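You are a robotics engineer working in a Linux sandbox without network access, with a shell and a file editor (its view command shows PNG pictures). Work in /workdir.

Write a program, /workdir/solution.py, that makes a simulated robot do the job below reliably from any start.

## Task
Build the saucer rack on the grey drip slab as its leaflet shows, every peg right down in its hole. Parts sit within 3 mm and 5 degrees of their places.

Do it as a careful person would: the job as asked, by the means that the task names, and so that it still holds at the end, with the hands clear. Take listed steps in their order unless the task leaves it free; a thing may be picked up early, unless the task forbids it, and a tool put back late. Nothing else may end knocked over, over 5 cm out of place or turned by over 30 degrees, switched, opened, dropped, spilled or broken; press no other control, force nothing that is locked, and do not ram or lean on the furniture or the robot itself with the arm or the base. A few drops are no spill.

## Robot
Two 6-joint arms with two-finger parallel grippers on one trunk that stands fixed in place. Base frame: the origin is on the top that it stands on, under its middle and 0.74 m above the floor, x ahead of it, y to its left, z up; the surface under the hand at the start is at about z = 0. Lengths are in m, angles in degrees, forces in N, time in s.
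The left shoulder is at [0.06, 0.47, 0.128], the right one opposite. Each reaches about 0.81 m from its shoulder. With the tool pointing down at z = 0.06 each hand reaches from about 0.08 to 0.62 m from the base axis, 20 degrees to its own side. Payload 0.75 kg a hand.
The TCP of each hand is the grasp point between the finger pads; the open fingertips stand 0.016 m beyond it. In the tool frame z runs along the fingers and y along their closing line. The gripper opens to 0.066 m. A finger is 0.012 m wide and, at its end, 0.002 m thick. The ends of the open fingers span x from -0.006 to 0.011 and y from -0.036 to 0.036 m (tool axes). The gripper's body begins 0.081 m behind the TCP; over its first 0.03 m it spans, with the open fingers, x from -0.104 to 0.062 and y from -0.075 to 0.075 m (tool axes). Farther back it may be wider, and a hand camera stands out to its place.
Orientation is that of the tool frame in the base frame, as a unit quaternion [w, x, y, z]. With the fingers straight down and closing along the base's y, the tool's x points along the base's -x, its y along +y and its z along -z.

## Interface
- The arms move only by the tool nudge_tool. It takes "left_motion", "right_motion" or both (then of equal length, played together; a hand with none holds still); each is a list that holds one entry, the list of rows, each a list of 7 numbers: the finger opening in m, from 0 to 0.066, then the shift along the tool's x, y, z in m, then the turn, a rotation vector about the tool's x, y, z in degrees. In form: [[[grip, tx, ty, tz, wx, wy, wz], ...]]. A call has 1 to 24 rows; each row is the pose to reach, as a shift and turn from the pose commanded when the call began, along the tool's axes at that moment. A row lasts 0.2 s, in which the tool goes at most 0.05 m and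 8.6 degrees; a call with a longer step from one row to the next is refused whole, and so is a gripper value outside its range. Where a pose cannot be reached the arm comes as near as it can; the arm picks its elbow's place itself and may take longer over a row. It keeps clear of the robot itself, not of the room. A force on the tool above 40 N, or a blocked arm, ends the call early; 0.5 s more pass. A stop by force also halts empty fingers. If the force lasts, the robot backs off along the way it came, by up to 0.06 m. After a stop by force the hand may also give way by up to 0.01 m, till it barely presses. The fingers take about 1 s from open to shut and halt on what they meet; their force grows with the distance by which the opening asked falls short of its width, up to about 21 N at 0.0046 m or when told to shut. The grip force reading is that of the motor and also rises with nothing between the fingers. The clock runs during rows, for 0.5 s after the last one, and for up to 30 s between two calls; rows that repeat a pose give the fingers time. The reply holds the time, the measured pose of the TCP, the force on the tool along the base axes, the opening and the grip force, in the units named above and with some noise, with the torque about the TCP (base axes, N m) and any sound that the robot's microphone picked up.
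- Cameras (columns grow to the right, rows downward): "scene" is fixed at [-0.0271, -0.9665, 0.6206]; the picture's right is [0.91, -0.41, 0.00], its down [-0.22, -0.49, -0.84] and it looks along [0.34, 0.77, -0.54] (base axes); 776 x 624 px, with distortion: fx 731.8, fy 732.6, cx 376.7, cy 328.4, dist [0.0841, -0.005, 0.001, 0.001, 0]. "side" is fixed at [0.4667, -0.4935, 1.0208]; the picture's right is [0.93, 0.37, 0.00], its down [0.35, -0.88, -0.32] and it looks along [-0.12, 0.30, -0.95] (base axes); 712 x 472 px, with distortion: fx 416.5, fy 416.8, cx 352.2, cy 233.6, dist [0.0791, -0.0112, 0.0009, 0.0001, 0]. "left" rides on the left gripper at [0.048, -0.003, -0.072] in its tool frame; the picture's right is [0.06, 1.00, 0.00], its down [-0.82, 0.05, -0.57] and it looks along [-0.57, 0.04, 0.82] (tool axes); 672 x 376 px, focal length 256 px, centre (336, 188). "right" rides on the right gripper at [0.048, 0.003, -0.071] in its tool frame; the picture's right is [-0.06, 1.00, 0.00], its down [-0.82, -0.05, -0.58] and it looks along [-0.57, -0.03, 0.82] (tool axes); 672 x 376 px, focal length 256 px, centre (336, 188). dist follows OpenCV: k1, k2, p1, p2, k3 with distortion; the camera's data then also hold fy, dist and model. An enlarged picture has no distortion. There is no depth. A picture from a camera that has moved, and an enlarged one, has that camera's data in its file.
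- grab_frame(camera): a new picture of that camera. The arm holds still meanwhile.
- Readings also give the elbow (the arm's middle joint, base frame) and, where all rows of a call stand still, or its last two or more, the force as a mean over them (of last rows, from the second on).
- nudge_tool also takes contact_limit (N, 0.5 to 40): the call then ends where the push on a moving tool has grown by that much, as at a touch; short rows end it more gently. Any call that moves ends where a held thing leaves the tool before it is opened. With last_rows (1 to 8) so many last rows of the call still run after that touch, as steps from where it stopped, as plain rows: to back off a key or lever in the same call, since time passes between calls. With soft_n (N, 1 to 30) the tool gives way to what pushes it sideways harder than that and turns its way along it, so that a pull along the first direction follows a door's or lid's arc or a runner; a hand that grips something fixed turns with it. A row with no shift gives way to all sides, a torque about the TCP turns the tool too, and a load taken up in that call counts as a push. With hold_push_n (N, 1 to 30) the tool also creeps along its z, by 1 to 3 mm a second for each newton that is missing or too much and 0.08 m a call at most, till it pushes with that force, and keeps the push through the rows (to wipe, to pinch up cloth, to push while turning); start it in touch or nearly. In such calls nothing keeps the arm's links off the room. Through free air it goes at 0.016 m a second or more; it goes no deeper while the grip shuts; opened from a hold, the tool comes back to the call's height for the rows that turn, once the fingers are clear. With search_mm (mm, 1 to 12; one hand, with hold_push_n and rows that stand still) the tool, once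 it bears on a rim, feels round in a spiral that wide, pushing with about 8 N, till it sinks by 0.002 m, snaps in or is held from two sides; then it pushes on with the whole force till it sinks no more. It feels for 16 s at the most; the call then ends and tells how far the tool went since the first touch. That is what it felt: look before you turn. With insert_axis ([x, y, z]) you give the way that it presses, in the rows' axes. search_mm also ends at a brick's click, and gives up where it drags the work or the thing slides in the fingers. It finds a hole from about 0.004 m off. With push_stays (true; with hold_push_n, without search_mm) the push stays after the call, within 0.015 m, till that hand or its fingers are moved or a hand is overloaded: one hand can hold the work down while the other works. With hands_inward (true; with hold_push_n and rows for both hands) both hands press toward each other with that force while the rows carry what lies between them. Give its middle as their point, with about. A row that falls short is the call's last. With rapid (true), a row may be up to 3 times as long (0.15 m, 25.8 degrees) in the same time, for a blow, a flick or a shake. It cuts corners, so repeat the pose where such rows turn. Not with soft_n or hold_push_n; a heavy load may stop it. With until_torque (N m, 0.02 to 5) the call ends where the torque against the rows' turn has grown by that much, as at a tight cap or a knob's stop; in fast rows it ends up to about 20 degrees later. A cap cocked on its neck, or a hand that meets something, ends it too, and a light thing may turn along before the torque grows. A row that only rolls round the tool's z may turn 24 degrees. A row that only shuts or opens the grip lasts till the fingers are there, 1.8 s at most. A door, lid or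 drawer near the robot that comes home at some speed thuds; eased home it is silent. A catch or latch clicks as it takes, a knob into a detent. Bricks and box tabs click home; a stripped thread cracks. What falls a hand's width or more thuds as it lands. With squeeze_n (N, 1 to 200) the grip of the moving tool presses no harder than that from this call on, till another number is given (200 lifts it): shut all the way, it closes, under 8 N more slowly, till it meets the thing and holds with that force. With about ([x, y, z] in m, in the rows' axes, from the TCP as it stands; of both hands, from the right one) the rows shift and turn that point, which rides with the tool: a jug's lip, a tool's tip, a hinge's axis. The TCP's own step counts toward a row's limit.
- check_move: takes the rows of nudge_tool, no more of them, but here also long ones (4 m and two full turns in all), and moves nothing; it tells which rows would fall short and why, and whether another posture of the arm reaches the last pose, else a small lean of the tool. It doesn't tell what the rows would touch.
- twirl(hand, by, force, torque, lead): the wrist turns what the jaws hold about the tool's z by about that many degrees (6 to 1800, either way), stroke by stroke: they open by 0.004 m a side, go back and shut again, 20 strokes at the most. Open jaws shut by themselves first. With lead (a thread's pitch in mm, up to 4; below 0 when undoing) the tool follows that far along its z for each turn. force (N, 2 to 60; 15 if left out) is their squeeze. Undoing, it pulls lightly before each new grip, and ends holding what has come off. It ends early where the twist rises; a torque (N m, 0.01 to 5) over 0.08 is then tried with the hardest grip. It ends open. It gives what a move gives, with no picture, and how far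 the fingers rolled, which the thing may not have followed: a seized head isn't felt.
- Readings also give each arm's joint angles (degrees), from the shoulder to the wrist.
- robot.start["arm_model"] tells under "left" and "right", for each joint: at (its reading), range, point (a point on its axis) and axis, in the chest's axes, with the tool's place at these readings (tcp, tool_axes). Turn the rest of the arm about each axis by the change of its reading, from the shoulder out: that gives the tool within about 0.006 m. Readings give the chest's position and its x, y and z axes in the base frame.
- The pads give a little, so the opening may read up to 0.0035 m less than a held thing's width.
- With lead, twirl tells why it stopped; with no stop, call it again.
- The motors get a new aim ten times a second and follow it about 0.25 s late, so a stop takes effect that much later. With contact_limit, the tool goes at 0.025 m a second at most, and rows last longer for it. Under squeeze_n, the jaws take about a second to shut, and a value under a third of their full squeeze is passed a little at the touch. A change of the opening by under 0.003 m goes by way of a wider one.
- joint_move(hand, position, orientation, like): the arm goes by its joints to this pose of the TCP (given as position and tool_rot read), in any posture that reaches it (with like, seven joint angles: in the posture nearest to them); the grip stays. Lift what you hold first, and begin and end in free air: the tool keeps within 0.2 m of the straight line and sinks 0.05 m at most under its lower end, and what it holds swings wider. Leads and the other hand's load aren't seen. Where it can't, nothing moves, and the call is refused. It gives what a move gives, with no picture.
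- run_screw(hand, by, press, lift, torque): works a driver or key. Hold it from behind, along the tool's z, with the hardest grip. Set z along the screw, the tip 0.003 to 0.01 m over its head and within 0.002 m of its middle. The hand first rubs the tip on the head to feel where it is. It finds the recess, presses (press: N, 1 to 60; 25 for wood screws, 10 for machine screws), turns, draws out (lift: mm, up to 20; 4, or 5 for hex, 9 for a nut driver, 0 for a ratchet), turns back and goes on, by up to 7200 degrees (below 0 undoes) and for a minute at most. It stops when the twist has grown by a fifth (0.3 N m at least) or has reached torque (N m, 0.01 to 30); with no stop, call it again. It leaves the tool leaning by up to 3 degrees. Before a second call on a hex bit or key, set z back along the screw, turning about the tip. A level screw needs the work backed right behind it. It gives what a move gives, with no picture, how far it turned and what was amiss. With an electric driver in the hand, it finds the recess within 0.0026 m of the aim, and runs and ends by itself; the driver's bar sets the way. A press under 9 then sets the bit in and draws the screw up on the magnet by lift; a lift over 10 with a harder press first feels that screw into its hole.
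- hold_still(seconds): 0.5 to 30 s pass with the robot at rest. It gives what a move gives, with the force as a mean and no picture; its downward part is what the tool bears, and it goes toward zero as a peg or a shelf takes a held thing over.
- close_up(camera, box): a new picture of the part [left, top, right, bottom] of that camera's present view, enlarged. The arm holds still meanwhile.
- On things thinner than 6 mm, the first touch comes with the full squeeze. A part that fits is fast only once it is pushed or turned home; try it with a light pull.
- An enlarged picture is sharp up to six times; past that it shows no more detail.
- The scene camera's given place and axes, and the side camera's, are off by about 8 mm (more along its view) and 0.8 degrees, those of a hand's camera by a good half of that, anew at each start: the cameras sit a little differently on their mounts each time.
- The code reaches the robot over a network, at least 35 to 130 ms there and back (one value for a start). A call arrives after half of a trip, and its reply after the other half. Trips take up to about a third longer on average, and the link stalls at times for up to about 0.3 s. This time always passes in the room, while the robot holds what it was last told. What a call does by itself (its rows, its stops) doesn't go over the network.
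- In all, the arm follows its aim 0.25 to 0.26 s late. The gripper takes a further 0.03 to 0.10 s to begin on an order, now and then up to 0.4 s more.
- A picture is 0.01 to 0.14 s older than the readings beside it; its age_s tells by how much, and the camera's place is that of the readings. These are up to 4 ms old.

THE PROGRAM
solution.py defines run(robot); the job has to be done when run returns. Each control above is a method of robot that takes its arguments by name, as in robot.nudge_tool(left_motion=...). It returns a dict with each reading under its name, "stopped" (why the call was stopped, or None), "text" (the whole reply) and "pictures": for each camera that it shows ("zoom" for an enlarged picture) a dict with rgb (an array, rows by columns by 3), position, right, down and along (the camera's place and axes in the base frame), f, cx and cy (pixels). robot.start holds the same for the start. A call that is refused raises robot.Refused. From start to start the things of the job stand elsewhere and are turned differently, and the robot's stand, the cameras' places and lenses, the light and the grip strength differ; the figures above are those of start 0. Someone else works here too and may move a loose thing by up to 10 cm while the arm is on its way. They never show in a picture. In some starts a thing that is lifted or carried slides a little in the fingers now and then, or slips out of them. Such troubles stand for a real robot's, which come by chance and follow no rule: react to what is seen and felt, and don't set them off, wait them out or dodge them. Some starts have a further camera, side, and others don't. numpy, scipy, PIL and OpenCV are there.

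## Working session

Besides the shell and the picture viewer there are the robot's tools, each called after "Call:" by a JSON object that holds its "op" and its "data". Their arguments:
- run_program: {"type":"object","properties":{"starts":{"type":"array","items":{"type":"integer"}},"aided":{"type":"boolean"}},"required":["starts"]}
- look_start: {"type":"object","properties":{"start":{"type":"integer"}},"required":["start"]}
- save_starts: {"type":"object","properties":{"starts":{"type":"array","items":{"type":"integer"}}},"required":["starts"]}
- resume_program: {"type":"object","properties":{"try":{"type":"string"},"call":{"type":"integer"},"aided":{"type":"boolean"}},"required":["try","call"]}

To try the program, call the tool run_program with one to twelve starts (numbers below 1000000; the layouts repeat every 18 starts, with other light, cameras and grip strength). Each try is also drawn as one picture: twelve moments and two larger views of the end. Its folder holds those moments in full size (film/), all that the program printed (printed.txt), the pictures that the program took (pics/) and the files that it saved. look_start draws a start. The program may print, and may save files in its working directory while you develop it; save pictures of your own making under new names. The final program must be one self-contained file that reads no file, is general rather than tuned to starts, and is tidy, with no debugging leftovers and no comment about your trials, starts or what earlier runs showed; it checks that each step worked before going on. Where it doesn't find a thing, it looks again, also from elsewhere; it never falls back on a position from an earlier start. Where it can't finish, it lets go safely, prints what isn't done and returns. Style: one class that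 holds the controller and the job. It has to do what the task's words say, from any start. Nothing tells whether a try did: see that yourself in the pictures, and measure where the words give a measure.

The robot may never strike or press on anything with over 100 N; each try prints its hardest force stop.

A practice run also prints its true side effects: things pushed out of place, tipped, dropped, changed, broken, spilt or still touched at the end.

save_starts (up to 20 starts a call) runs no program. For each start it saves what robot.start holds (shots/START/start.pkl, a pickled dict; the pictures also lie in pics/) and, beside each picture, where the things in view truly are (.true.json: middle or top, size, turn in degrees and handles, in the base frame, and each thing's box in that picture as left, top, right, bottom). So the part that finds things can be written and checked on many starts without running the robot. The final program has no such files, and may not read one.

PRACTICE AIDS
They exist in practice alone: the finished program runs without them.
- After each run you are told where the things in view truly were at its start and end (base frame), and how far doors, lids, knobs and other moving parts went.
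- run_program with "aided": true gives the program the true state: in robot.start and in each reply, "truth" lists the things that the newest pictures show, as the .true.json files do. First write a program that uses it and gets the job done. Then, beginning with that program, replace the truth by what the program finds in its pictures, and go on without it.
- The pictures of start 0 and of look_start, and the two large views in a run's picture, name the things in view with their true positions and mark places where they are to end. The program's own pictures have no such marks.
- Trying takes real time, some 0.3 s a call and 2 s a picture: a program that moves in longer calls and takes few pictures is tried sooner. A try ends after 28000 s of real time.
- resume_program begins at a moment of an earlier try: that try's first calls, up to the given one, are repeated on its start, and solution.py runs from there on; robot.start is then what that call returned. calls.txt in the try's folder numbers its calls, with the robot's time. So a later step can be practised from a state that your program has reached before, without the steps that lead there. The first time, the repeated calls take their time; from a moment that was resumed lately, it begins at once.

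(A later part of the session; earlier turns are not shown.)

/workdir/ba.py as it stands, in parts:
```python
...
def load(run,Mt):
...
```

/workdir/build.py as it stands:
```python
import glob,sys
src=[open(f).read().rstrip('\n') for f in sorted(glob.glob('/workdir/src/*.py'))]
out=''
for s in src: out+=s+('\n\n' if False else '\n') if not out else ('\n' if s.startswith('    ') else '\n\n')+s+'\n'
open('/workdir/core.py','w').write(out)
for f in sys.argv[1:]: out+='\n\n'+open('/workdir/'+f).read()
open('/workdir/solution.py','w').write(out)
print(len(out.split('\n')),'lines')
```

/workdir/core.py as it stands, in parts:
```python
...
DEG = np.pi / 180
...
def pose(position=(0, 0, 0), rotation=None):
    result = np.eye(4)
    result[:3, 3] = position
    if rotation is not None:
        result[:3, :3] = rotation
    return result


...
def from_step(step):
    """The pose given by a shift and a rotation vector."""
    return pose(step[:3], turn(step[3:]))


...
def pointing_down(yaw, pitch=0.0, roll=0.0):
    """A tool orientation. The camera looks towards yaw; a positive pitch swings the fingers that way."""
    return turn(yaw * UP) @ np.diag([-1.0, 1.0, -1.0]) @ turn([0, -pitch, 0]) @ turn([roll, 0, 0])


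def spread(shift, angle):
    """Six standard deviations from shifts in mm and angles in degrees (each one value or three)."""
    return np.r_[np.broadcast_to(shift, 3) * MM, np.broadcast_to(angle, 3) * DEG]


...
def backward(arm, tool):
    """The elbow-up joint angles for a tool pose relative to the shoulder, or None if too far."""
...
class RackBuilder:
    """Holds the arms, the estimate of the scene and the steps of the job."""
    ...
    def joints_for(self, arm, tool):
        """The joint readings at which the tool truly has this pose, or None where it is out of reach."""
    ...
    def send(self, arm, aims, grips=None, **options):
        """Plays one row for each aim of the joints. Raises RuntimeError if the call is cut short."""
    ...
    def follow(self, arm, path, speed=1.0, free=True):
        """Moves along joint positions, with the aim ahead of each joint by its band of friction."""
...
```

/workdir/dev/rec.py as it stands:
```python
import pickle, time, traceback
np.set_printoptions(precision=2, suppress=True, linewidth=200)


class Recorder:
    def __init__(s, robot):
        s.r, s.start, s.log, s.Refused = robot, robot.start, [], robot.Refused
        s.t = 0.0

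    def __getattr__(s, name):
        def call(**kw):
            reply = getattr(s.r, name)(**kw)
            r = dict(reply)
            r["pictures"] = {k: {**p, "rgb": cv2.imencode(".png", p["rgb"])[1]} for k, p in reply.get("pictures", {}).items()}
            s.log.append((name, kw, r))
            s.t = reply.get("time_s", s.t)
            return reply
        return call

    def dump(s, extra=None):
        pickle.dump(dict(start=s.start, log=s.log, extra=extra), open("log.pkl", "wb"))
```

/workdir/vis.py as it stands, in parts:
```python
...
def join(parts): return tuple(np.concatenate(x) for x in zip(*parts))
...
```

Call:
{"op": "run_program", "data": {"starts": [11,15]}}

```text
start 11: the program ran to its end; ended at 100 s after 62 calls; force stops 0; side effects: none; picture: runs/005_start11/film.png
truly, at the start (base frame, m): peg rail middle [0.4, -0.142, 0.009], turned 85.0 degrees; peg rail middle [0.455, -0.2, 0.009], turned 90.0 degrees; tall peg middle [0.355, 0.092, 0.062], turned 75.0 degrees; tall peg middle [0.387, 0.038, 0.062], turned 75.0 degrees; short peg middle [0.227, 0.125, 0.041], turned 75.0 degrees; short peg middle [0.302, 0.06, 0.041], turned 75.0 degrees; short peg middle [0.216, 0.083, 0.041], turned 75.0 degrees; short peg middle [0.313, 0.103, 0.041], turned 75.0 degrees; short peg middle [0.344, 0.049, 0.041], turned 75.0 degrees; short peg middle [0.398, 0.081, 0.041], turned 75.0 degrees; tall peg middle [0.27, 0.114, 0.062], turned 75.0 degrees; tall peg middle [0.259, 0.071, 0.062], turned 75.0 degrees; handle bar middle [0.423, -0.44, 0.006], turned -37.0 degrees; handle bar middle [0.492, -0.254, 0.006], turned 89.0 degrees; teaspoon holder middle [0.297, -0.447, 0.04], turned 43.0 degrees; peg holder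 middle [0.307, 0.082, 0.011], turned -105.0 degrees
truly, at the end (base frame, m): peg rail middle [0.4, -0.142, 0.009], turned 85.0 degrees; peg rail middle [0.455, -0.2, 0.009], turned 90.0 degrees; tall peg middle [0.355, 0.092, 0.062], turned 75.0 degrees; tall peg middle [0.387, 0.038, 0.062], turned 75.0 degrees; short peg middle [0.227, 0.125, 0.041], turned 75.0 degrees; short peg middle [0.302, 0.06, 0.041], turned 75.0 degrees; short peg middle [0.216, 0.083, 0.041], turned 75.0 degrees; short peg middle [0.313, 0.103, 0.041], turned 75.0 degrees; short peg middle [0.344, 0.049, 0.041], turned 75.0 degrees; short peg middle [0.398, 0.081, 0.041], turned 75.0 degrees; tall peg middle [0.27, 0.114, 0.062], turned 75.0 degrees; tall peg middle [0.259, 0.071, 0.062], turned 75.0 degrees; handle bar middle [0.423, -0.44, 0.006], turned -37.0 degrees; handle bar middle [0.492, -0.254, 0.006], turned 89.0 degrees; teaspoon holder middle [0.297, -0.447, 0.04], turned 43.0 degrees; drip slab middle [0.281, -0.2, 0.013], turned -90.0 degrees
9 0.48 0.41 0.12 0.11 0.13]
    79.7 err [ 1.74 -0.01 -1.68  0.16  0.15 -0.41] band [0.19 0.47 0.47 0.16 0.16 0.19]
    81.5 err [-1.1  -0.96  0.83 -0.27 -0.23 -0.13] band [0.19 0.48 0.45 0.14 0.15 0.19]
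right 85.5 err [ 1.84  0.11 -2.87  0.18  0.25 -0.18] q [ 0.08  0.5  -1.32  0.29  0.77 -0.2 ] band [0.19 0.49 0.44 0.14 0.13 0.2 ]
    87.8 err [ 0.62  0.07  5.78  0.01 -0.25 -0.41] band [0.19 0.5  0.36 0.14 0.06 0.2 ]
    89.4 err [-0.86  0.3  -2.66  0.03 -0.01  0.33] band [0.19 0.5  0.27 0.14 0.   0.2 ]
    91.1 err [ 0.32  0.9  -1.67 -0.16  0.32  0.29] band [0.19 0.5  0.32 0.14 0.   0.2 ]
    92.7 err [ 0.19  0.33 -0.27 -0.33  0.14  0.22] band [0.19 0.5  0.29 0.13 0.05 0.2 ]
    94.7 err [-0.52 -0.6  -1.93 -0.16 -0.01  0.2 ] band [0.19 0.53 0.29 0.14 0.07 0.19]
    96.5 err [ 0.12 -0.13 -1.71 -0.24  0.06  0.21] band [0.19 0.54 0.3  0.14 0.07 0.19]
{'stopped': None, 'text': 'every row is in reach', 'every row is in reach': ''}
{'stopped': None, 'text': "right hand would fall short: row 1 (row 1: the arm would meet the robot's body; short by 0.056 m and 23.0 degrees; no clear posture reaches the last pose from here)", 'right hand would fall short': "row 1 (row 1: the arm would meet the robot's body; short by 0.056 m and 23.0 degrees; no clear posture reaches the last pose from here)"}
{'stopped': None, 'text': 'every row is in reach', 'every row is in reach': ''}
{'stopped': None, 'text': 'right hand would fall short: row 1 (row 1: joint 6 at its end (1 is at the shoulder); short by 0.237 m and 127.0 degrees; another posture of the arm reaches the last pose)', 'right hand would fall short': 'row 1 (row 1: joint 6 at its end (1 is at the shoulder); short by 0.237 m and 127.0 degrees; another posture of the arm reaches the last pose)'}
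{'stopped': None, 'text': 'right hand would fall short: row 1 (row 1: joint 6 at its end (1 is at the shoulder); short by 0.255 m and 129.0 degrees; another posture of the arm reaches the last pose)', 'right hand would fall short': 'row 1 (row 1: joint 6 at its end (1 is at the shoulder); short by 0.255 m and 129.0 degrees; another posture of the arm reaches the last pose)'}
{'stopped': None, 'text': 'right hand would fall short: row 1 (row 1: the arm is stretched; short by 0.457 m and 70.0 degrees; no clear posture reaches the last pose from here)', 'right hand would fall short': 'row 1 (row 1: the arm is stretched; short by 0.457 m and 70.0 degrees; no clear posture reaches the last pose from here)'}
real 104.29792761802673

start 15: the program ran to its end; ended at 95 s after 62 calls; force stops 0; side effects: none; picture: runs/005_start15/film.png
truly, at the start (base frame, m): peg rail middle [0.498, 0.125, 0.009], turned -179.0 degrees; peg rail middle [0.418, -0.146, 0.009], turned -84.0 degrees; tall peg middle [0.308, 0.062, 0.062], turned 86.0 degrees; tall peg middle [0.349, 0.015, 0.062], turned 86.0 degrees; short peg middle [0.176, 0.071, 0.041], turned 86.0 degrees; short peg middle [0.261, 0.021, 0.041], turned 86.0 degrees; short peg middle [0.173, 0.027, 0.041], turned 86.0 degrees; short peg middle [0.264, 0.065, 0.041], turned 86.0 degrees; short peg middle [0.305, 0.018, 0.041], turned 86.0 degrees; short peg middle [0.352, 0.059, 0.041], turned 86.0 degrees; tall peg middle [0.22, 0.068, 0.062], turned 86.0 degrees; tall peg middle [0.217, 0.024, 0.062], turned 86.0 degrees; handle bar middle [0.406, -0.385, 0.006], turned -142.0 degrees; handle bar middle [0.49, -0.475, 0.006], turned -167.0 degrees; teaspoon holder middle [0.243,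 -0.419, 0.04], turned -168.0 degrees; drip slab middle [0.281, -0.2, 0.013], turned -90.0 degrees
truly, at the end (base frame, m): peg rail middle [0.498, 0.125, 0.009], turned -179.0 degrees; peg rail middle [0.418, -0.146, 0.009], turned -84.0 degrees; tall peg middle [0.308, 0.062, 0.062], turned 86.0 degrees; tall peg middle [0.349, 0.015, 0.062], turned 86.0 degrees; short peg middle [0.176, 0.071, 0.041], turned 86.0 degrees; short peg middle [0.261, 0.021, 0.041], turned 86.0 degrees; short peg middle [0.173, 0.027, 0.041], turned 86.0 degrees; short peg middle [0.264, 0.065, 0.041], turned 86.0 degrees; short peg middle [0.305, 0.018, 0.041], turned 86.0 degrees; short peg middle [0.352, 0.059, 0.041], turned 86.0 degrees; tall peg middle [0.22, 0.068, 0.062], turned 86.0 degrees; tall peg middle [0.217, 0.024, 0.062], turned 86.0 degrees; handle bar middle [0.406, -0.385, 0.006], turned -142.0 degrees; handle bar middle [0.49, -0.475, 0.006], turned -167.0 degrees; teaspoon holder middle [0.243, -0.419, 0.04], turned -168.0 degrees; drip slab middle [0.281, -0.2, 0.013], turned -90.0 degrees
5 0.4  0.44 0.05 0.01 0.23]
    76.6 err [-0.81 -0.23 -0.65  0.13 -0.11 -0.17] band [0.25 0.4  0.44 0.05 0.02 0.26]
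    78.3 err [-0.32 -0.19  0.78  0.26 -0.18  0.23] band [0.25 0.4  0.44 0.05 0.03 0.25]
right 82.1 err [-1.8   0.7  -2.79 -0.02  0.32  0.18] q [-0.2  -0.22 -0.3   0.15  0.23 -0.09] band [0.25 0.45 0.45 0.05 0.04 0.25]
    84.3 err [-0.6   0.85 -0.23 -0.15 -0.17  0.2 ] band [0.25 0.45 0.47 0.07 0.05 0.25]
    85.9 err [ 0.1   0.03  2.38  0.04 -0.25 -0.25] band [0.25 0.45 0.45 0.07 0.04 0.21]
    87.5 err [ 0.67 -0.08  1.47 -0.09  0.08  0.11] band [0.25 0.43 0.54 0.07 0.13 0.18]
    89.0 err [ 0.66 -0.54  0.21 -0.08  0.07  0.19] band [0.25 0.45 0.56 0.07 0.15 0.18]
    90.6 err [-0.36 -0.63 -0.41 -0.05 -0.   -0.15] band [0.25 0.46 0.53 0.07 0.15 0.18]
    92.4 err [ 0.17  0.54 -0.58 -0.17  0.06 -0.38] band [0.25 0.46 0.54 0.07 0.14 0.19]
{'stopped': None, 'text': 'every row is in reach', 'every row is in reach': ''}
{'stopped': None, 'text': "right hand would fall short: row 1 (row 1: the arm would meet the robot's body; short by 0.057 m and 23.0 degrees; no clear posture reaches the last pose from here)", 'right hand would fall short': "row 1 (row 1: the arm would meet the robot's body; short by 0.057 m and 23.0 degrees; no clear posture reaches the last pose from here)"}
{'stopped': None, 'text': 'every row is in reach', 'every row is in reach': ''}
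{'stopped': None, 'text': 'right hand would fall short: row 1 (row 1: joint 6 at its end (1 is at the shoulder); short by 0.238 m and 127.0 degrees; another posture of the arm reaches the last pose)', 'right hand would fall short': 'row 1 (row 1: joint 6 at its end (1 is at the shoulder); short by 0.238 m and 127.0 degrees; another posture of the arm reaches the last pose)'}
{'stopped': None, 'text': 'right hand would fall short: row 1 (row 1: joint 6 at its end (1 is at the shoulder); short by 0.255 m and 129.0 degrees; another posture of the arm reaches the last pose)', 'right hand would fall short': 'row 1 (row 1: joint 6 at its end (1 is at the shoulder); short by 0.255 m and 129.0 degrees; another posture of the arm reaches the last pose)'}
{'stopped': None, 'text': 'right hand would fall short: row 1 (row 1: the arm is stretched; short by 0.456 m and 70.0 degrees; no clear posture reaches the last pose from here)', 'right hand would fall short': 'row 1 (row 1: the arm is stretched; short by 0.456 m and 70.0 degrees; no clear posture reaches the last pose from here)'}
real 101.96620416641235
```

```bash
ls /workdir/runs
```

```text
002_start0
003_start0
004_start0
005_start11
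005_start15
```

```bash
cd /workdir && cat runs/005_start11/printed.txt | cut -c1-200 | head -60; cat runs/005_start15/printed.txt | cut -c1-200 | head -56
```

```text
left 3.4 err [1.7  2.7  2.9  0.69 0.11 0.23] q [ 0.98 -0.62  1.09 -0.69 -0.59  1.12] band [0.29 0.56 0.58 0.15 0.2  0.34]
right 5.7 err [-2.6  -0.5  -0.6   0.34 -0.23  0.23] q [-0.2   0.33 -0.49 -0.39  0.31 -0.06] band [0.31 0.59 0.57 0.14 0.19 0.35]
True
   pic-read [ 0.46  0.04 -0.54  0.01 -0.08 -0.07]
right 8.3 err [ 2.34  2.36  2.36 -0.05 -0.01 -0.63] q [ 0.38  0.    0.55 -0.02 -0.52 -0.17] band [0.31 0.59 0.57 0.14 0.17 0.33]
   pic-read [ 0.08  0.2  -0.17  0.05 -0.01  0.11]
right 11.4 err [-1.   -0.64 -1.34  0.2  -0.01  0.43] q [ 0.01  0.19 -0.59 -0.2   0.38  0.47] band [0.31 0.59 0.57 0.15 0.17 0.33]
   pic-read [-0.44  0.13 -0.34 -0.01 -0.14  0.01]
right 14.0 err [ 2.71  2.2   0.94 -0.18  0.1  -0.23] q [-0.01 -0.55  0.93  0.08 -0.18 -0.28] band [0.31 0.53 0.41 0.15 0.17 0.33]
   pic-read [-0.01 -0.49 -0.47  0.05 -0.14  0.07]
right 16.4 err [-1.   -0.2   1.3   0.32 -0.81  0.16] q [-0.14 -0.41  0.58  0.32 -0.98  0.07] band [0.31 0.53 0.41 0.16 0.18 0.33]
   pic-read [-0.29 -0.49 -0.44 -0.04 -0.1   0.02]
right 20.5 err [ 1.08 -1.    2.09  0.52  0.52 -0.42] q [-0.06  0.25  0.    0.07  0.48 -0.42] band [0.31 0.53 0.41 0.16 0.18 0.34]
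   pic-read [ 0.42  0.12 -0.34 -0.06 -0.07  0.07]
right 23.1 err [ 0.77 -0.3   2.19 -0.32  0.07  0.26] q [-0.2  -0.25  0.71  0.35 -0.59  0.12] band [0.29 0.5  0.3  0.15 0.18 0.35]
   pic-read [ 0.39  0.22 -0.43  0.04  0.   -0.09]
right 25.7 err [ 1.15 -0.4  -0.72 -0.65  0.3   0.32] q [-0.5  -0.01 -0.11  0.77  0.45 -0.21] band [0.29 0.5  0.3  0.15 0.18 0.35]
   pic-read [ 0.48 -0.1  -0.37  0.06  0.   -0.01]
right 29.9 err [-0.   -0.1  -0.6  -0.73 -0.73  0.16] q [ 0.82 -0.11 -0.01 -1.04 -0.06  0.74] band [0.29 0.5  0.3  0.14 0.18 0.34]
   pic-read [ 0.58 -0.21 -0.52  0.16  0.04 -0.  ]
right 34.1 err [-0.1   0.6   0.6  -0.69  0.34 -0.23] q [-0.49  0.21 -0.03  0.71  0.17 -0.54] band [0.28 0.5  0.3  0.14 0.18 0.34]
   pic-read [ 0.11 -0.16 -0.55 -0.05 -0.11 -0.01]
right 37.1 err [-0.33 -1.9   5.09  1.22  0.06  0.39] q [ 0.37  0.11  0.88 -0.6   0.05  0.34] band [0.28 0.5  0.33 0.14 0.18 0.33]
   pic-read [ 0.16  0.25 -0.14 -0.02 -0.07 -0.05]
right 39.7 err [-3.15  2.23 -0.5  -0.6  -0.48 -0.25] q [-0.08  0.26 -0.32  0.44 -0.58 -0.42] band [0.27 0.51 0.35 0.15 0.17 0.32]
    42.0 err [ 0.89 -1.03 -0.1   0.22  0.05  0.23] band [0.28 0.56 0.35 0.15 0.17 0.23]
    43.6 err [-0.45  0.02  1.4   0.07  0.25  0.  ] band [0.28 0.51 0.32 0.14 0.17 0.22]
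    45.3 err [ 0.16  0.39 -0.5  -0.02  0.11  0.23] band [0.27 0.52 0.32 0.14 0.09 0.16]
    46.9 err [-0.46 -0.2   1.    0.09  0.14  0.  ] band [0.26 0.47 0.32 0.13 0.07 0.15]
    48.6 err [-1.07  0.95 -1.9   0.05 -0.22  0.  ] band [0.22 0.47 0.38 0.15 0.09 0.15]
    50.5 err [-0.75  0.22  0.4  -0.36  0.04  0.23] band [0.18 0.46 0.38 0.13 0.08 0.14]
right 55.8 err [ 0.96  0.72  1.01 -0.02 -0.11  0.13] q [ 0.22  0.16  0.05 -0.12 -0.21  0.4 ] band [0.18 0.44 0.38 0.11 0.06 0.14]
    57.8 err [-0.63  1.65 -0.44 -0.1   0.04 -0.12] band [0.17 0.44 0.43 0.11 0.06 0.14]
    59.5 err [-0.62 -0.77  0.16  0.19  0.18 -0.13] band [0.2  0.44 0.43 0.12 0.06 0.14]
    61.1 err [-0.48 -0.76  0.15  0.19  0.18 -0.13] band [0.2  0.44 0.43 0.12 0.06 0.14]
    62.7 err [ 0.59 -0.37 -0.16  0.04  0.11 -0.13] band [0.2  0.44 0.43 0.12 0.06 0.15]
    64.4 err [ 0.61 -1.35 -0.87  0.04  0.11 -0.13] band [0.2  0.46 0.41 0.12 0.06 0.15]
    66.2 err [-0.28 -0.88  0.63 -0.12 -0.07  0.35] band [0.19 0.46 0.4  0.12 0.06 0.14]
right 70.9 err [-1.85 -0.46  0.17  0.07 -0.03  0.08] q [-0.16 -0.26  0.33 -0.   -0.03 -0.06] band [0.19 0.48 0.39 0.11 0.07 0.12]
    73.1 err [ 0.73  1.59 -0.45  0.02 -0.28  0.25] band [0.19 0.48 0.46 0.11 0.13 0.12]
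    74.7 err [ 0.38  0.49  2.37  0.25 -0.34 -0.02] band [0.19 0.48 0.47 0.13 0.14 0.13]
    76.4 err [ 0.29  0.    4.02  0.25 -0.34 -0.02] band [0.19 0.48 0.46 0.13 0.12 0.13]
    78.0 err [ 1.66 -0.1   0.38  0.12  0.06 -0.08] band [0.19 0.48 0.41 0.12 0.11 0.13]
    79.7 err [ 1.74 -0.01 -1.68  0.16  0.15 -0.41] band [0.19 0.47 0.47 0.16 0.16 0.19]
    81.5 err [-1.1  -0.96  0.83 -0.27 -0.23 -0.13] band [0.19 0.48 0.45 0.14 0.15 0.19]
right 85.5 err [ 1.84  0.11 -2.87  0.18  0.25 -0.18] q [ 0.08  0.5  -1.32  0.29  0.77 -0.2 ] band [0.19 0.49 0.44 0.14 0.13 0.2 ]
    87.8 err [ 0.62  0.07  5.78  0.01 -0.25 -0.41] band [0.19 0.5  0.36 0.14 0.06 0.2 ]
    89.4 err [-0.86  0.3  -2.66  0.03 -0.01  0.33] band [0.19 0.5  0.27 0.14 0.   0.2 ]
    91.1 err [ 0.32  0.9  -1.67 -0.16  0.32  0.29] band [0.19 0.5  0.32 0.14 0.   0.2 ]
    92.7 err [ 0.19  0.33 -0.27 -0.33  0.14  0.22] band [0.19 0.5  0.29 0.13 0.05 0.2 ]
    94.7 err [-0.52 -0.6  -1.93 -0.16 -0.01  0.2 ] band [0.19 0.53 0.29 0.14 0.07 0.19]
    96.5 err [ 0.12 -0.13 -1.71 -0.24  0.06  0.21] band [0.19 0.54 0.3  0.14 0.07 0.19]
{'stopped': None, 'text': 'every row is in reach', 'every row is in reach': ''}
{'stopped': None, 'text': "right hand would fall short: row 1 (row 1: the arm would meet the robot's body; short by 0.056 m and 23.0 degrees; no clear posture reaches the last pose from here)", 'right
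{'stopped': None, 'text': 'every row is in reach', 'every row is in reach': ''}
{'stopped': None, 'text': 'right hand would fall short: row 1 (row 1: joint 6 at its end (1 is at the shoulder); short by 0.237 m and 127.0 degrees; another posture of the arm reaches the last pose)',
{'stopped': None, 'text': 'right hand would fall short: row 1 (row 1: joint 6 at its end (1 is at the shoulder); short by 0.255 m and 129.0 degrees; another posture of the arm reaches the last pose)',
{'stopped': None, 'text': 'right hand would fall short: row 1 (row 1: the arm is stretched; short by 0.457 m and 70.0 degrees; no clear posture reaches the last pose from here)', 'right hand would fal
real 104.29792761802673
left 3.4 err [ 1.8   2.1   1.3   0.69  0.11 -0.  ] q [ 0.84 -0.56  0.74 -0.69 -0.3   0.75] band [0.29 0.56 0.59 0.15 0.2  0.34]
right 5.6 err [ 0.9  -1.4   1.1   0.11 -0.11 -0.  ] q [ 0.09 -0.35  0.6  -0.16 -0.22  0.06] band [0.3  0.55 0.56 0.15 0.21 0.35]
True
   pic-read [ 0.21 -0.41 -0.56  0.05  0.01  0.02]
right 8.0 err [-0.43  1.5   0.6   0.55 -0.49 -0.21] q [ 0.39  0.44 -0.47 -0.78  0.23  0.08] band [0.3  0.46 0.46 0.14 0.21 0.36]
   pic-read [ 0.15  0.26 -0.01 -0.04 -0.02 -0.  ]
right 10.7 err [-0.69 -1.08  0.25 -0.49 -0.01  0.39] q [-0.36  0.2  -0.3   0.62  0.12 -0.03] band [0.28 0.46 0.46 0.14 0.21 0.36]
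   pic-read [ 0.18  0.05 -0.14  0.08  0.03  0.08]
right 13.2 err [ 1.99  0.7   1.48 -0.33  0.26 -0.05] q [-0.13 -0.11  0.45  0.12  0.09 -0.22] band [0.28 0.44 0.41 0.14 0.21 0.36]
   pic-read [ 0.3   0.35 -0.31  0.04  0.06  0.07]
right 15.5 err [ 1.    0.2  -1.    0.73 -0.73 -0.16] q [-0.11 -0.79  0.43 -0.03 -0.67 -0.28] band [0.28 0.44 0.4  0.14 0.21 0.36]
   pic-read [ 0.35  0.53 -0.24 -0.02  0.1  -0.07]
right 19.6 err [-0.23  2.1   3.79  0.55  0.52 -0.19] q [ 0.03  1.01 -0.85  0.03  0.61 -0.12] band [0.28 0.42 0.39 0.14 0.22 0.36]
   pic-read [ 0.11 -0.07 -0.25 -0.04  0.02 -0.01]
right 22.1 err [ 0.97 -0.2   0.71 -0.33  0.07  0.15] q [-0.15 -0.27  0.46  0.35 -0.32  0.03] band [0.27 0.39 0.34 0.13 0.22 0.36]
   pic-read [ 0.21 -0.25  0.16  0.05  0.02 -0.02]
right 24.6 err [ 1.12 -2.5   1.46 -0.77  0.52  0.33] q [-0.95  0.19  0.04  0.99  0.33 -0.65] band [0.27 0.39 0.34 0.13 0.22 0.36]
   pic-read [-0.21 -0.    0.01 -0.07 -0.06 -0.03]
right 28.6 err [ 0.7  -0.6   0.3  -0.81 -0.65  0.32] q [ 1.   -0.23  0.26 -1.02 -0.33  1.09] band [0.26 0.39 0.34 0.13 0.22 0.35]
   pic-read [-0.25  0.15 -0.1  -0.03  0.08 -0.08]
right 32.7 err [ 0.2   0.5   0.1  -0.46  0.23 -0.11] q [-0.3   0.1  -0.05  0.47  0.18 -0.29] band [0.26 0.39 0.34 0.12 0.22 0.35]
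   pic-read [-0.02 -0.07 -0.09  0.05 -0.03 -0.03]
right 35.6 err [-1.4  -1.7   4.08  1.02 -0.41  0.13] q [ 0.37  0.04  0.73 -0.91 -0.14  0.03] band [0.26 0.39 0.35 0.12 0.22 0.35]
   pic-read [ 0.14 -0.12 -0.19  0.06  0.05  0.07]
right 38.0 err [-0.98  1.75 -0.9  -0.36  0.04 -0.11] q [ 0.03  0.2  -0.35  0.36  0.08 -0.16] band [0.26 0.4  0.37 0.13 0.22 0.34]
    40.2 err [ 0.08  1.56  0.6  -0.38  0.15  0.11] band [0.26 0.35 0.37 0.13 0.22 0.34]
    41.8 err [ 0.31 -0.96  0.1   0.34  0.07  0.  ] band [0.26 0.36 0.37 0.13 0.15 0.34]
    43.4 err [-0.16  0.37  0.   -0.11 -0.02  0.  ] band [0.26 0.36 0.37 0.09 0.14 0.33]
    44.9 err [ 0.56  0.46  0.   -0.09 -0.14 -0.11] band [0.26 0.36 0.37 0.09 0.17 0.32]
    46.5 err [ 0.1  -0.72  0.5  -0.14  0.09  0.  ] band [0.25 0.36 0.37 0.1  0.16 0.32]
    48.3 err [-0.59 -0.15 -0.8  -0.2  -0.16  0.11] band [0.32 0.36 0.37 0.1  0.16 0.34]
right 53.5 err [ 0.5   0.48 -0.25 -0.11 -0.32 -0.12] q [ 0.29  0.   -0.02 -0.33 -0.07  0.24] band [0.31 0.36 0.43 0.1  0.15 0.34]
    55.4 err [-0.31 -0.53 -0.07  0.09  0.22  0.09] band [0.27 0.36 0.43 0.08 0.15 0.34]
    57.0 err [ 0.26  0.59  0.28 -0.17  0.19 -0.01] band [0.29 0.36 0.43 0.08 0.15 0.34]
    58.6 err [ 0.16 -0.13  0.08  0.09  0.22 -0.02] band [0.29 0.36 0.43 0.08 0.13 0.34]
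    60.2 err [-0.31 -0.39  0.13 -0.07 -0.22 -0.12] band [0.29 0.36 0.46 0.04 0.11 0.34]
    61.8 err [-0.05 -0.14 -0.6  -0.12 -0.07  0.24] band [0.29 0.37 0.45 0.05 0.11 0.33]
    63.5 err [ 0.15 -0.63  0.19  0.26  0.03 -0.03] band [0.29 0.36 0.45 0.05 0.12 0.33]
right 68.1 err [ 0.61  0.68 -1.45  0.03  0.29  0.09] q [-0.08  0.06 -0.38  0.23  0.14 -0.04] band [0.29 0.4  0.45 0.05 0.1  0.32]
    70.3 err [ 0.96 -0.61 -0.5  -0.21  0.02 -0.14] band [0.29 0.4  0.44 0.05 0.09 0.32]
    71.8 err [-0.66 -0.12 -0.28  0.05 -0.03 -0.08] band [0.27 0.4  0.44 0.05 0.07 0.28]
    73.4 err [ 0.5   0.92 -0.2  -0.36  0.17  0.13] band [0.27 0.4  0.44 0.05 0.01 0.25]
    75.0 err [-0.28  0.75  0.36 -0.21  0.19 -0.05] band [0.25 0.4  0.44 0.05 0.01 0.23]
    76.6 err [-0.81 -0.23 -0.65  0.13 -0.11 -0.17] band [0.25 0.4  0.44 0.05 0.02 0.26]
    78.3 err [-0.32 -0.19  0.78  0.26 -0.18  0.23] band [0.25 0.4  0.44 0.05 0.03 0.25]
right 82.1 err [-1.8   0.7  -2.79 -0.02  0.32  0.18] q [-0.2  -0.22 -0.3   0.15  0.23 -0.09] band [0.25 0.45 0.45 0.05 0.04 0.25]
    84.3 err [-0.6   0.85 -0.23 -0.15 -0.17  0.2 ] band [0.25 0.45 0.47 0.07 0.05 0.25]
    85.9 err [ 0.1   0.03  2.38  0.04 -0.25 -0.25] band [0.25 0.45 0.45 0.07 0.04 0.21]
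    87.5 err [ 0.67 -0.08  1.47 -0.09  0.08  0.11] band [0.25 0.43 0.54 0.07 0.13 0.18]
    89.0 err [ 0.66 -0.54  0.21 -0.08  0.07  0.19] band [0.25 0.45 0.56 0.07 0.15 0.18]
    90.6 err [-0.36 -0.63 -0.41 -0.05 -0.   -0.15] band [0.25 0.46 0.53 0.07 0.15 0.18]
    92.4 err [ 0.17  0.54 -0.58 -0.17  0.06 -0.38] band [0.25 0.46 0.54 0.07 0.14 0.19]
{'stopped': None, 'text': 'every row is in reach', 'every row is in reach': ''}
{'stopped': None, 'text': "right hand would fall short: row 1 (row 1: the arm would meet the robot's body; short by 0.057 m and 23.0 degrees; no clear posture reaches the last pose from here)", 'right
{'stopped': None, 'text': 'every row is in reach', 'every row is in reach': ''}
{'stopped': None, 'text': 'right hand would fall short: row 1 (row 1: joint 6 at its end (1 is at the shoulder); short by 0.238 m and 127.0 degrees; another posture of the arm reaches the last pose)',
```

```bash
cd /workdir && cat > dev/ana1.py <<'E'
import sys; sys.path.insert(0,'/workdir')
import pickle, numpy as np
from core import *
from scipy.optimize import least_squares
np.set_printoptions(precision=2,suppress=True,linewidth=220)
L=pickle.load(open(sys.argv[1]+'/log.pkl','rb')); s=L['start']
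b=RackBuilder(Record(start=s)); a=b.right
def rd(r):
    w,x,y,z=r['right_tool_rot']; return pose(r['right_position']-a.shoulder,Rotation.from_quat([x,y,z,w]).as_matrix())
def chain(x):
    C=rd(s)@from_step(x*spread(1,1)); out=[]; qprev=backward(a,rd(s))
    for n,kw,r in L['log']:
        if n=='nudge_tool' and 'right_motion' in kw:
            rows=np.array(kw['right_motion'][0]); qs=[backward(a,C)]+[backward(a,C@from_step(np.r_[w[1:4],w[4:]*DEG])) for w in rows]
            C=C@from_step(np.r_[rows[-1,1:4],rows[-1,4:]*DEG]); q=backward(a,rd(r))
            out.append((r['time_s'],(qs[-1]-q)/DEG,(q-qprev)/DEG,np.array(qs)/DEG,len(rows),q/DEG,np.delete(r['right_joint angles'],2))); qprev=q
    return out
def res(x):
    o=chain(x[:6]); return np.concatenate([(e-x[6:12]*np.sign(d)-x[12:18])*(np.abs(d)>0.5)*(n<24) for t,e,d,qs,n,q,_ in o]+[0.01*x[:6],x[12:18]*[3,.1,.1,3,.3,3]])
x=least_squares(res,np.zeros(18),diff_step=1e-3,x_scale=1,loss='soft_l1',f_scale=0.1).x; print(x)
for t,e,d,qs,n,q,qr in chain(x[:6]):
    print(f'{t:6.1f} {n:2d}',' | '.join(f'{e[j]:5.2f} d{d[j]:6.1f} l{qs[-1,j]-qs[-4 if n>3 else 0,j]:5.2f}' for j in range(6)), (q-qr))
E
python3 dev/ana1.py runs/005_start11
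```

```text
[-0.98  0.93 -5.98 -0.71 -0.92  0.07  0.28  0.49  0.43  0.1   0.03  0.22 -0.   -0.47 -0.59 -0.02 -0.08  0.03]
   5.7  8  0.78 d  16.4 l 3.84 | -1.43 d  -8.5 l-2.00 | -0.43 d  -7.2 l-1.48 | -0.12 d  -0.4 l-0.08 | -0.32 d  14.7 l 3.25 |  0.70 d  16.8 l 3.86 [-0.11  0.05  0.03  0.01 -0.02  0.03]
   8.3  8  0.50 d  17.7 l 3.65 |  0.00 d  19.2 l 4.11 | -1.41 d -19.2 l-4.27 | -0.52 d  -9.3 l-2.04 |  0.11 d  -7.4 l-1.38 |  0.20 d  -4.7 l-0.97 [-0.04 -0.16  0.19  0.02 -0.21 -0.08]
  11.4 10 -0.34 d -16.2 l-2.58 | -0.45 d   3.1 l 0.41 | -0.49 d  -1.9 l-0.15 |  0.27 d  10.3 l 1.70 | -0.47 d -13.9 l-2.26 | -0.36 d -53.5 l-8.47 [-0.07 -0.    0.07  0.05 -0.07  0.02]
  14.0  9 -0.43 d  -5.2 l-0.96 | -1.07 d -17.3 l-3.04 | -0.20 d  22.2 l 3.88 |  0.31 d   5.5 l 1.01 | -0.00 d   7.3 l 1.36 | -0.21 d -35.6 l-6.45 [-0.07 -0.02 -0.    0.07 -0.03 -0.06]
  16.4  8 -0.33 d  -5.8 l-1.28 | -0.74 d -23.4 l-5.19 | -0.37 d  20.7 l 4.61 | -0.16 d  -5.8 l-1.36 |  0.69 d   9.6 l 2.33 | -0.28 d  -5.7 l-1.28 [-0.04 -0.02  0.11  0.02 -0.11  0.07]
  20.5 17  0.34 d   4.2 l 0.32 |  0.16 d  37.7 l 2.80 | -1.51 d -38.9 l-2.93 | -0.27 d -11.8 l-0.89 |  0.07 d  -6.9 l-0.53 |  0.65 d  92.4 l 6.89 [ 0.01  0.09 -0.05 -0.02  0.06 -0.05]
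  23.1  9 -0.23 d -19.6 l-3.84 | -0.96 d -19.7 l-3.83 | -0.66 d  19.0 l 3.67 |  0.16 d   5.6 l 1.12 |  0.25 d  -0.8 l-0.10 | -0.14 d -18.4 l-3.64 [-0.03  0.03  0.    0.03 -0.06  0.14]
  25.7  9 -0.18 d -33.5 l-6.11 | -1.02 d  -3.3 l-0.59 | -0.23 d   3.4 l 0.71 |  0.02 d   7.1 l 1.27 | -0.27 d  -4.4 l-0.89 | -0.21 d -32.8 l-6.00 [-0.07 -0.02  0.02  0.06 -0.07  0.05]
  29.9 17  0.14 d  36.8 l 2.72 | -0.74 d -10.3 l-0.74 | -0.01 d   8.5 l 0.65 |  0.13 d  -2.3 l-0.13 |  0.06 d  16.2 l 1.21 |  0.14 d 126.4 l 9.38 [ 0.07  0.01  0.02 -0.14 -0.02  0.1 ]
  34.1 17 -0.25 d -35.0 l-2.57 | -0.82 d  -7.4 l-0.55 |  0.18 d   6.1 l 0.47 |  0.03 d   1.7 l 0.07 | -0.12 d   1.8 l 0.12 | -0.22 d-125.0 l-9.23 [0.09 0.03 0.02 0.01 0.   0.14]
  37.1 11  0.19 d  58.0 l 7.12 |  0.29 d  15.7 l 1.97 | -1.22 d -11.5 l-1.49 |  0.07 d  12.0 l 1.52 | -0.09 d   4.3 l 0.52 |  0.22 d  61.5 l 7.56 [-0.05  0.05  0.03 -0.01 -0.04  0.03]
  39.7  9 -0.27 d -15.7 l-2.62 | -0.79 d  -7.8 l-1.31 | -0.16 d  29.9 l 5.12 | -0.23 d -12.3 l-2.08 | -0.09 d -31.7 l-5.30 | -0.00 d -43.1 l-7.20 [ 0.01  0.    0.05  0.04 -0.1   0.03]
  42.0  8  0.27 d   0.1 l 0.03 |  0.37 d   1.1 l 0.34 | -0.28 d   5.0 l 1.05 | -0.02 d  -0.6 l-0.10 | -0.22 d  -5.4 l-1.25 |  0.35 d   0.7 l 0.10 [-0.01  0.05 -0.05 -0.11  0.02  0.03]
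  43.6  5  0.03 d  -0.0 l-0.00 |  0.01 d   0.5 l 0.10 | -0.90 d  -0.1 l-0.05 |  0.22 d   0.2 l 0.14 | -0.14 d  -0.2 l-0.10 | -0.05 d  -0.3 l-0.19 [-0.05 -0.05  0.11 -0.08 -0.2  -0.1 ]
  45.3  5  0.22 d   0.1 l 0.31 | -0.88 d  -0.3 l-0.23 | -0.48 d  -0.1 l 0.00 |  0.03 d   0.0 l-0.01 | -0.05 d   0.3 l 0.21 |  0.11 d   0.3 l 0.25 [-0.06  0.03  0.01 -0.04 -0.04  0.  ]
  46.9  5 -0.26 d  -0.2 l-0.13 | -0.11 d   0.4 l 0.05 | -0.57 d  -0.0 l-0.00 |  0.01 d  -0.1 l-0.18 | -0.12 d  -0.3 l-0.14 | -0.09 d  -0.4 l-0.27 [-0.   -0.01 -0.01 -0.04 -0.02 -0.03]
  48.6  5  0.02 d   0.3 l 0.29 |  0.00 d   0.4 l 0.29 |  0.10 d   1.1 l 0.95 |  0.35 d  -0.1 l 0.16 | -0.33 d  -1.8 l-1.34 | -0.23 d   0.3 l 0.00 [-0.04  0.    0.05 -0.12 -0.05 -0.04]
  50.5  6 -0.03 d  -0.5 l-0.05 | -0.13 d   1.3 l 0.50 |  0.05 d   2.4 l 0.94 | -0.07 d   0.5 l 0.04 | -0.09 d  -3.5 l-1.35 |  0.11 d  -0.5 l-0.11 [-0.04  0.01 -0.    0.09 -0.08 -0.01]
  52.6  7  0.28 d   0.4 l 0.13 | -0.63 d  -4.1 l-0.82 | -0.79 d  -7.7 l-2.39 |  0.07 d  -0.7 l-0.11 | -0.45 d  12.0 l 3.23 |  0.37 d   0.3 l 0.06 [ 0.    0.05 -0.02 -0.   -0.16  0.01]
  55.8 13  0.01 d   6.9 l 0.70 |  0.06 d  13.6 l 1.41 | -1.05 d -12.7 l-1.37 |  0.04 d  -5.7 l-0.60 | -0.09 d  -1.2 l-0.08 | -0.03 d  71.5 l 7.49 [ 0.01 -0.07  0.16 -0.08 -0.12  0.11]
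  57.8  7 -0.20 d  -0.3 l-0.04 | -0.15 d   1.5 l 0.43 |  0.04 d   3.9 l 1.16 |  0.01 d  -0.0 l-0.15 | -0.09 d  -5.5 l-1.58 |  0.21 d  -0.0 l 0.04 [-0.03  0.07  0.04 -0.08 -0.03  0.07]
  59.5  5  0.31 d  -0.1 l 0.05 | -0.99 d  -0.2 l-0.14 | -0.01 d   0.4 l 0.23 | -0.13 d   0.1 l-0.15 | -0.18 d   0.1 l-0.00 |  0.38 d  -0.1 l 0.18 [-0.03 -0.05  0.1   0.06 -0.08 -0.08]
  61.1  5  0.45 d   0.0 l 0.15 | -0.55 d   0.0 l 0.00 | -0.43 d  -0.0 l-0.00 | -0.29 d   0.0 l-0.13 | -0.25 d   0.0 l-0.11 |  0.70 d   0.0 l 0.27 [-0.11  0.05  0.    0.06  0.02 -0.05]
  62.7  5  0.20 d   0.1 l 0.25 | -0.09 d   0.1 l 0.06 | -0.90 d  -0.1 l-0.10 | -0.21 d  -0.1 l-0.13 | -0.15 d  -0.1 l-0.10 |  0.43 d   0.1 l 0.17 [-0.   -0.07  0.08 -0.01 -0.07  0.07]
  64.4  5 -0.22 d   0.0 l-0.23 |  0.17 d   0.4 l 0.45 | -0.17 d   1.4 l 0.84 | -0.28 d  -0.1 l-0.12 | -0.30 d  -1.8 l-1.32 |  0.52 d   0.2 l 0.23 [ 0.01  0.03  0.1  -0.08 -0.08  0.18]
  66.2  6 -0.14 d  -0.1 l-0.00 |  0.27 d   1.1 l 0.55 | -0.50 d   2.1 l 0.66 | -0.16 d  -0.3 l-0.10 |  0.05 d  -3.3 l-1.22 |  0.10 d   0.8 l 0.19 [-0.07 -0.03  0.05 -0.   -0.13  0.02]
  68.3  7  0.35 d   0.0 l 0.03 | -1.01 d  -2.8 l-0.69 | -0.99 d  -7.8 l-2.35 | -0.06 d   0.5 l 0.10 |  0.16 d  10.7 l 3.06 |  0.18 d  -1.7 l-0.38 [-0.03 -0.01  0.05 -0.06 -0.04  0.06]
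  70.9 10  0.36 d   2.9 l 0.46 |  0.27 d  17.5 l 2.72 | -1.56 d -21.8 l-3.41 | -0.29 d  -3.0 l-0.46 |  0.37 d  11.9 l 1.85 |  0.37 d  41.8 l 6.37 [ 0.04 -0.02  0.08 -0.12 -0.14  0.01]
  73.1  7  0.29 d   0.2 l 0.03 | -0.20 d   1.8 l 0.43 | -0.10 d   3.3 l 1.07 | -0.10 d  -0.2 l-0.15 | -0.18 d  -4.9 l-1.49 |  0.10 d   1.1 l 0.25 [ 0.04  0.07 -0.03 -0.05  0.01  0.16]
  74.7  5 -0.08 d  -0.0 l-0.23 | -1.52 d  -0.0 l-0.30 | -0.05 d   0.5 l 0.45 |  0.19 d   0.1 l 0.13 | -0.23 d  -0.3 l-0.29 | -0.12 d  -0.2 l-0.18 [-0.    0.06 -0.08 -0.06  0.07  0.02]
  76.4  5  0.10 d   0.0 l-0.00 | -1.48 d  -0.0 l-0.29 | -0.39 d   0.4 l 0.06 |  0.25 d  -0.0 l 0.04 |  0.06 d  -0.3 l-0.04 | -0.04 d   0.1 l 0.00 [-0.    0.02 -0.1  -0.06  0.04  0.07]
  78.0  5 -0.18 d   0.0 l-0.04 | -1.32 d  -0.0 l-0.19 | -0.95 d  -0.6 l-0.29 |  0.01 d   0.2 l 0.20 |  0.15 d   0.3 l 0.18 | -0.13 d  -0.2 l-0.13 [ 0.01 -0.03 -0.04 -0.03 -0.04 -0.01]
  79.7  5 -0.18 d  -0.0 l-0.05 | -0.32 d   0.4 l 0.16 |  0.34 d   0.9 l 0.99 | -0.41 d   0.1 l-0.11 | -0.45 d  -1.4 l-1.19 |  0.52 d  -0.1 l 0.17 [ 0.01  0.1  -0.1   0.04  0.07 -0.04]
  81.5  6 -0.22 d   0.0 l-0.05 | -0.00 d   0.3 l 0.27 | -0.41 d   2.9 l 0.92 | -0.00 d  -0.7 l-0.13 | -0.01 d  -3.3 l-1.18 |  0.33 d   0.9 l 0.32 [ 0.02 -0.05  0.11 -0.01 -0.11  0.04]
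  83.6  7  0.06 d   0.0 l-0.00 | -1.26 d  -2.0 l-0.46 | -1.06 d  -7.8 l-2.43 |  0.25 d   0.4 l 0.11 | -0.09 d  10.1 l 2.87 | -0.21 d  -1.3 l-0.41 [-0.06  0.07 -0.09  0.    0.04 -0.03]
  85.5  6  0.23 d   2.1 l 0.89 | -0.56 d  19.5 l 8.58 | -0.32 d -30.3 l-13.24 | -0.40 d  -3.0 l-1.51 | -0.46 d  15.2 l 6.63 |  0.36 d   3.5 l 1.61 [ 0.01  0.12 -0.06 -0.01  0.14  0.06]
  87.8  8 -0.15 d  -0.1 l-0.04 | -1.53 d  -0.3 l 0.02 | -0.59 d   7.8 l 1.35 | -0.25 d  -0.2 l-0.19 |  0.22 d  -7.2 l-1.33 |  0.59 d   1.2 l 0.30 [ 0.    0.04 -0.04 -0.    0.07  0.02]
  89.4  5  0.27 d  -0.0 l 0.23 | -1.52 d  -0.1 l-0.55 | -0.65 d  -1.6 l-0.67 |  0.01 d   0.1 l 0.08 | -0.30 d   1.4 l 0.58 |  0.38 d   0.4 l 0.16 [-0.   -0.02  0.08 -0.07 -0.09  0.04]
  91.1  5  0.28 d  -0.0 l 0.23 | -0.97 d  -0.0 l 0.00 |  0.02 d   0.3 l 0.37 | -0.22 d   0.1 l-0.01 | -0.08 d  -0.6 l-0.37 | -0.14 d  -0.0 l-0.12 [-0.01 -0.06  0.04  0.02 -0.07  0.04]
  92.7  5 -0.20 d   0.0 l-0.23 | -0.34 d  -0.0 l 0.11 | -0.35 d   0.3 l 0.37 | -0.11 d  -0.2 l-0.04 |  0.26 d  -0.3 l 0.05 | -0.22 d  -0.0 l-0.20 [-0.01 -0.07  0.14 -0.02 -0.13  0.1 ]
  94.7  6 -0.24 d   0.1 l-0.00 | -0.30 d   0.2 l 0.16 | -0.21 d   1.3 l 0.53 |  0.18 d   0.1 l 0.05 | -0.14 d  -1.2 l-0.54 |  0.20 d   0.3 l 0.04 [ 0.05  0.09 -0.03 -0.04  0.05  0.04]
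  96.5  6 -0.33 d   0.0 l-0.04 | -0.20 d   0.5 l 0.27 | -0.15 d   2.1 l 0.84 |  0.25 d   0.0 l 0.04 | -0.11 d  -2.7 l-1.06 | -0.00 d   0.6 l 0.11 [ 0.05 -0.02  0.07 -0.1  -0.    0.1 ]
  98.5  7  0.04 d  -0.1 l-0.00 | -1.52 d  -0.6 l-0.00 | -1.36 d  -8.3 l-2.91 | -0.25 d  -0.1 l-0.10 |  0.41 d   9.3 l 2.91 | -0.15 d  -2.4 l-0.68 [-0.02  0.    0.09 -0.07 -0.02  0.11]
```

```bash
cd /workdir && cat > dev/t2.py <<'E'
def run(robot):
    t0=time.time()
    R=Recorder(robot); b=RackBuilder(R); a=b.right
    def swing(arm,T):
        q=b.joints_for(arm,T); b.follow(arm,list(np.linspace(arm.joints,q,12)[1:]))
    out=[]
    try:
        swing(a,pose((0.28,-0.2,0.15),pointing_down(0.5)))
        sg=np.array([1,1,1,1,-1,1])
        def step(d,rows=1,tag=''):
            aims=list(np.linspace(a.aim,a.aim+sg*d*DEG,rows+1)[1:])
            r=b.send(a,aims); out.append((tag,r['time_s'],a.aim.copy(),a.joints.copy(),np.delete(r['right_joint angles'],2),r['right_position'],r['right_wrist_force']))
        for d,n in ((0.1,16),(-0.1,26),(0.1,26)):
            for k in range(n): step(d,1,'A')
        for d,n in ((-0.3,10),(0.3,10)):
            for k in range(n): step(d,1,'B')
        for d,n in ((-1,5),(1,5)):
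            for k in range(n): step(d,1,'C')
        for d,n in ((-1,5),(1,5)):
            for k in range(n): step(d,5,'D')
        for d,n in ((-3,3),(3,3)):
            for k in range(n): step(d,5,'E')
        for k in range(4): step(0,10,'F')
    except Exception: traceback.print_exc(file=__import__('sys').stdout)
    R.dump(out); print('real',time.time()-t0)
E
python3 build.py dev/rec.py dev/t2.py
```

```text
777 lines
```

Call:
{"op": "run_program", "data": {"starts": [5,7]}}

```text
start 5: the program ran to its end; ended at 114 s after 119 calls; force stops 0; side effects: none; picture: runs/006_start5/film.png
truly, at the start (base frame, m): peg rail middle [0.119, -0.269, 0.009], turned 57.0 degrees; peg rail middle [0.442, -0.119, 0.009], turned -111.0 degrees; tall peg middle [0.308, 0.047, 0.062], turned 91.0 degrees; tall peg middle [0.353, 0.004, 0.062], turned 91.0 degrees; short peg middle [0.176, 0.046, 0.041], turned 91.0 degrees; short peg middle [0.265, 0.003, 0.041], turned 91.0 degrees; short peg middle [0.177, 0.002, 0.041], turned 91.0 degrees; short peg middle [0.264, 0.047, 0.041], turned 91.0 degrees; short peg middle [0.309, 0.003, 0.041], turned 91.0 degrees; short peg middle [0.352, 0.048, 0.041], turned 91.0 degrees; tall peg middle [0.22, 0.046, 0.062], turned 91.0 degrees; tall peg middle [0.221, 0.002, 0.062], turned 91.0 degrees; handle bar middle [0.38, -0.39, 0.006], turned -87.0 degrees; handle bar middle [0.471, -0.551, 0.006], turned -5.0 degrees; teaspoon holder middle [0.278, -0.53, 0.04], turned 77.0 degrees; gas ring middle [0.346, 0.41, 0.042], turned -90.0 degrees
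truly, at the end (base frame, m): peg rail middle [0.119, -0.269, 0.009], turned 57.0 degrees; peg rail middle [0.442, -0.119, 0.009], turned -111.0 degrees; tall peg middle [0.308, 0.047, 0.062], turned 91.0 degrees; tall peg middle [0.353, 0.004, 0.062], turned 91.0 degrees; short peg middle [0.176, 0.046, 0.041], turned 91.0 degrees; short peg middle [0.265, 0.003, 0.041], turned 91.0 degrees; short peg middle [0.177, 0.002, 0.041], turned 91.0 degrees; short peg middle [0.264, 0.047, 0.041], turned 91.0 degrees; short peg middle [0.309, 0.003, 0.041], turned 91.0 degrees; short peg middle [0.352, 0.048, 0.041], turned 91.0 degrees; tall peg middle [0.22, 0.046, 0.062], turned 91.0 degrees; tall peg middle [0.221, 0.002, 0.062], turned 91.0 degrees; handle bar middle [0.38, -0.39, 0.006], turned -87.0 degrees; handle bar middle [0.471, -0.551, 0.006], turned -5.0 degrees; teaspoon holder middle [0.278, -0.53, 0.04], turned 77.0 degrees; drip slab middle [0.281, -0.25, 0.013], turned -90.0 degrees
real 149.35386776924133

start 7: the program ran to its end; ended at 112 s after 119 calls; force stops 0; side effects: none; picture: runs/006_start7/film.png
truly, at the start (base frame, m): peg rail middle [0.114, -0.207, 0.009], turned -97.0 degrees; peg rail middle [0.442, -0.064, 0.009], turned 116.0 degrees; tall peg middle [0.286, 0.08, 0.062], turned 97.0 degrees; tall peg middle [0.335, 0.042, 0.062], turned 97.0 degrees; short peg middle [0.155, 0.064, 0.041], turned 97.0 degrees; short peg middle [0.248, 0.031, 0.041], turned 97.0 degrees; short peg middle [0.16, 0.02, 0.041], turned 97.0 degrees; short peg middle [0.242, 0.075, 0.041], turned 97.0 degrees; short peg middle [0.291, 0.037, 0.041], turned 97.0 degrees; short peg middle [0.329, 0.086, 0.041],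 turned 97.0 degrees; tall peg middle [0.198, 0.069, 0.062], turned 97.0 degrees; tall peg middle [0.204, 0.026, 0.062], turned 97.0 degrees; handle bar middle [0.405, -0.439, 0.006], turned 163.0 degrees; handle bar middle [0.586, -0.374, 0.006], turned -97.0 degrees; teaspoon holder middle [0.211, -0.447, 0.04], turned -38.0 degrees; gas ring middle [0.346, 0.46, 0.042], turned -90.0 degrees
truly, at the end (base frame, m): peg rail middle [0.114, -0.207, 0.009], turned -97.0 degrees; peg rail middle [0.442, -0.064, 0.009], turned 116.0 degrees; tall peg middle [0.286, 0.08, 0.062], turned 97.0 degrees; tall peg middle [0.335, 0.042, 0.062], turned 97.0 degrees; short peg middle [0.155, 0.064, 0.041], turned 97.0 degrees; short peg middle [0.248, 0.031, 0.041], turned 97.0 degrees; short peg middle [0.16, 0.02, 0.041], turned 97.0 degrees; short peg middle [0.242, 0.075, 0.041], turned 97.0 degrees; short peg middle [0.291, 0.037, 0.041], turned 97.0 degrees; short peg middle [0.329, 0.086, 0.041], turned 97.0 degrees; tall peg middle [0.198, 0.069, 0.062], turned 97.0 degrees; tall peg middle [0.204, 0.026, 0.062], turned 97.0 degrees; handle bar middle [0.405, -0.439, 0.006], turned 163.0 degrees; handle bar middle [0.586, -0.374, 0.006], turned -97.0 degrees; teaspoon holder middle [0.211, -0.447, 0.04], turned -38.0 degrees; drip slab middle [0.281, -0.2, 0.013], turned -90.0 degrees
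real 145.4904327392578
```

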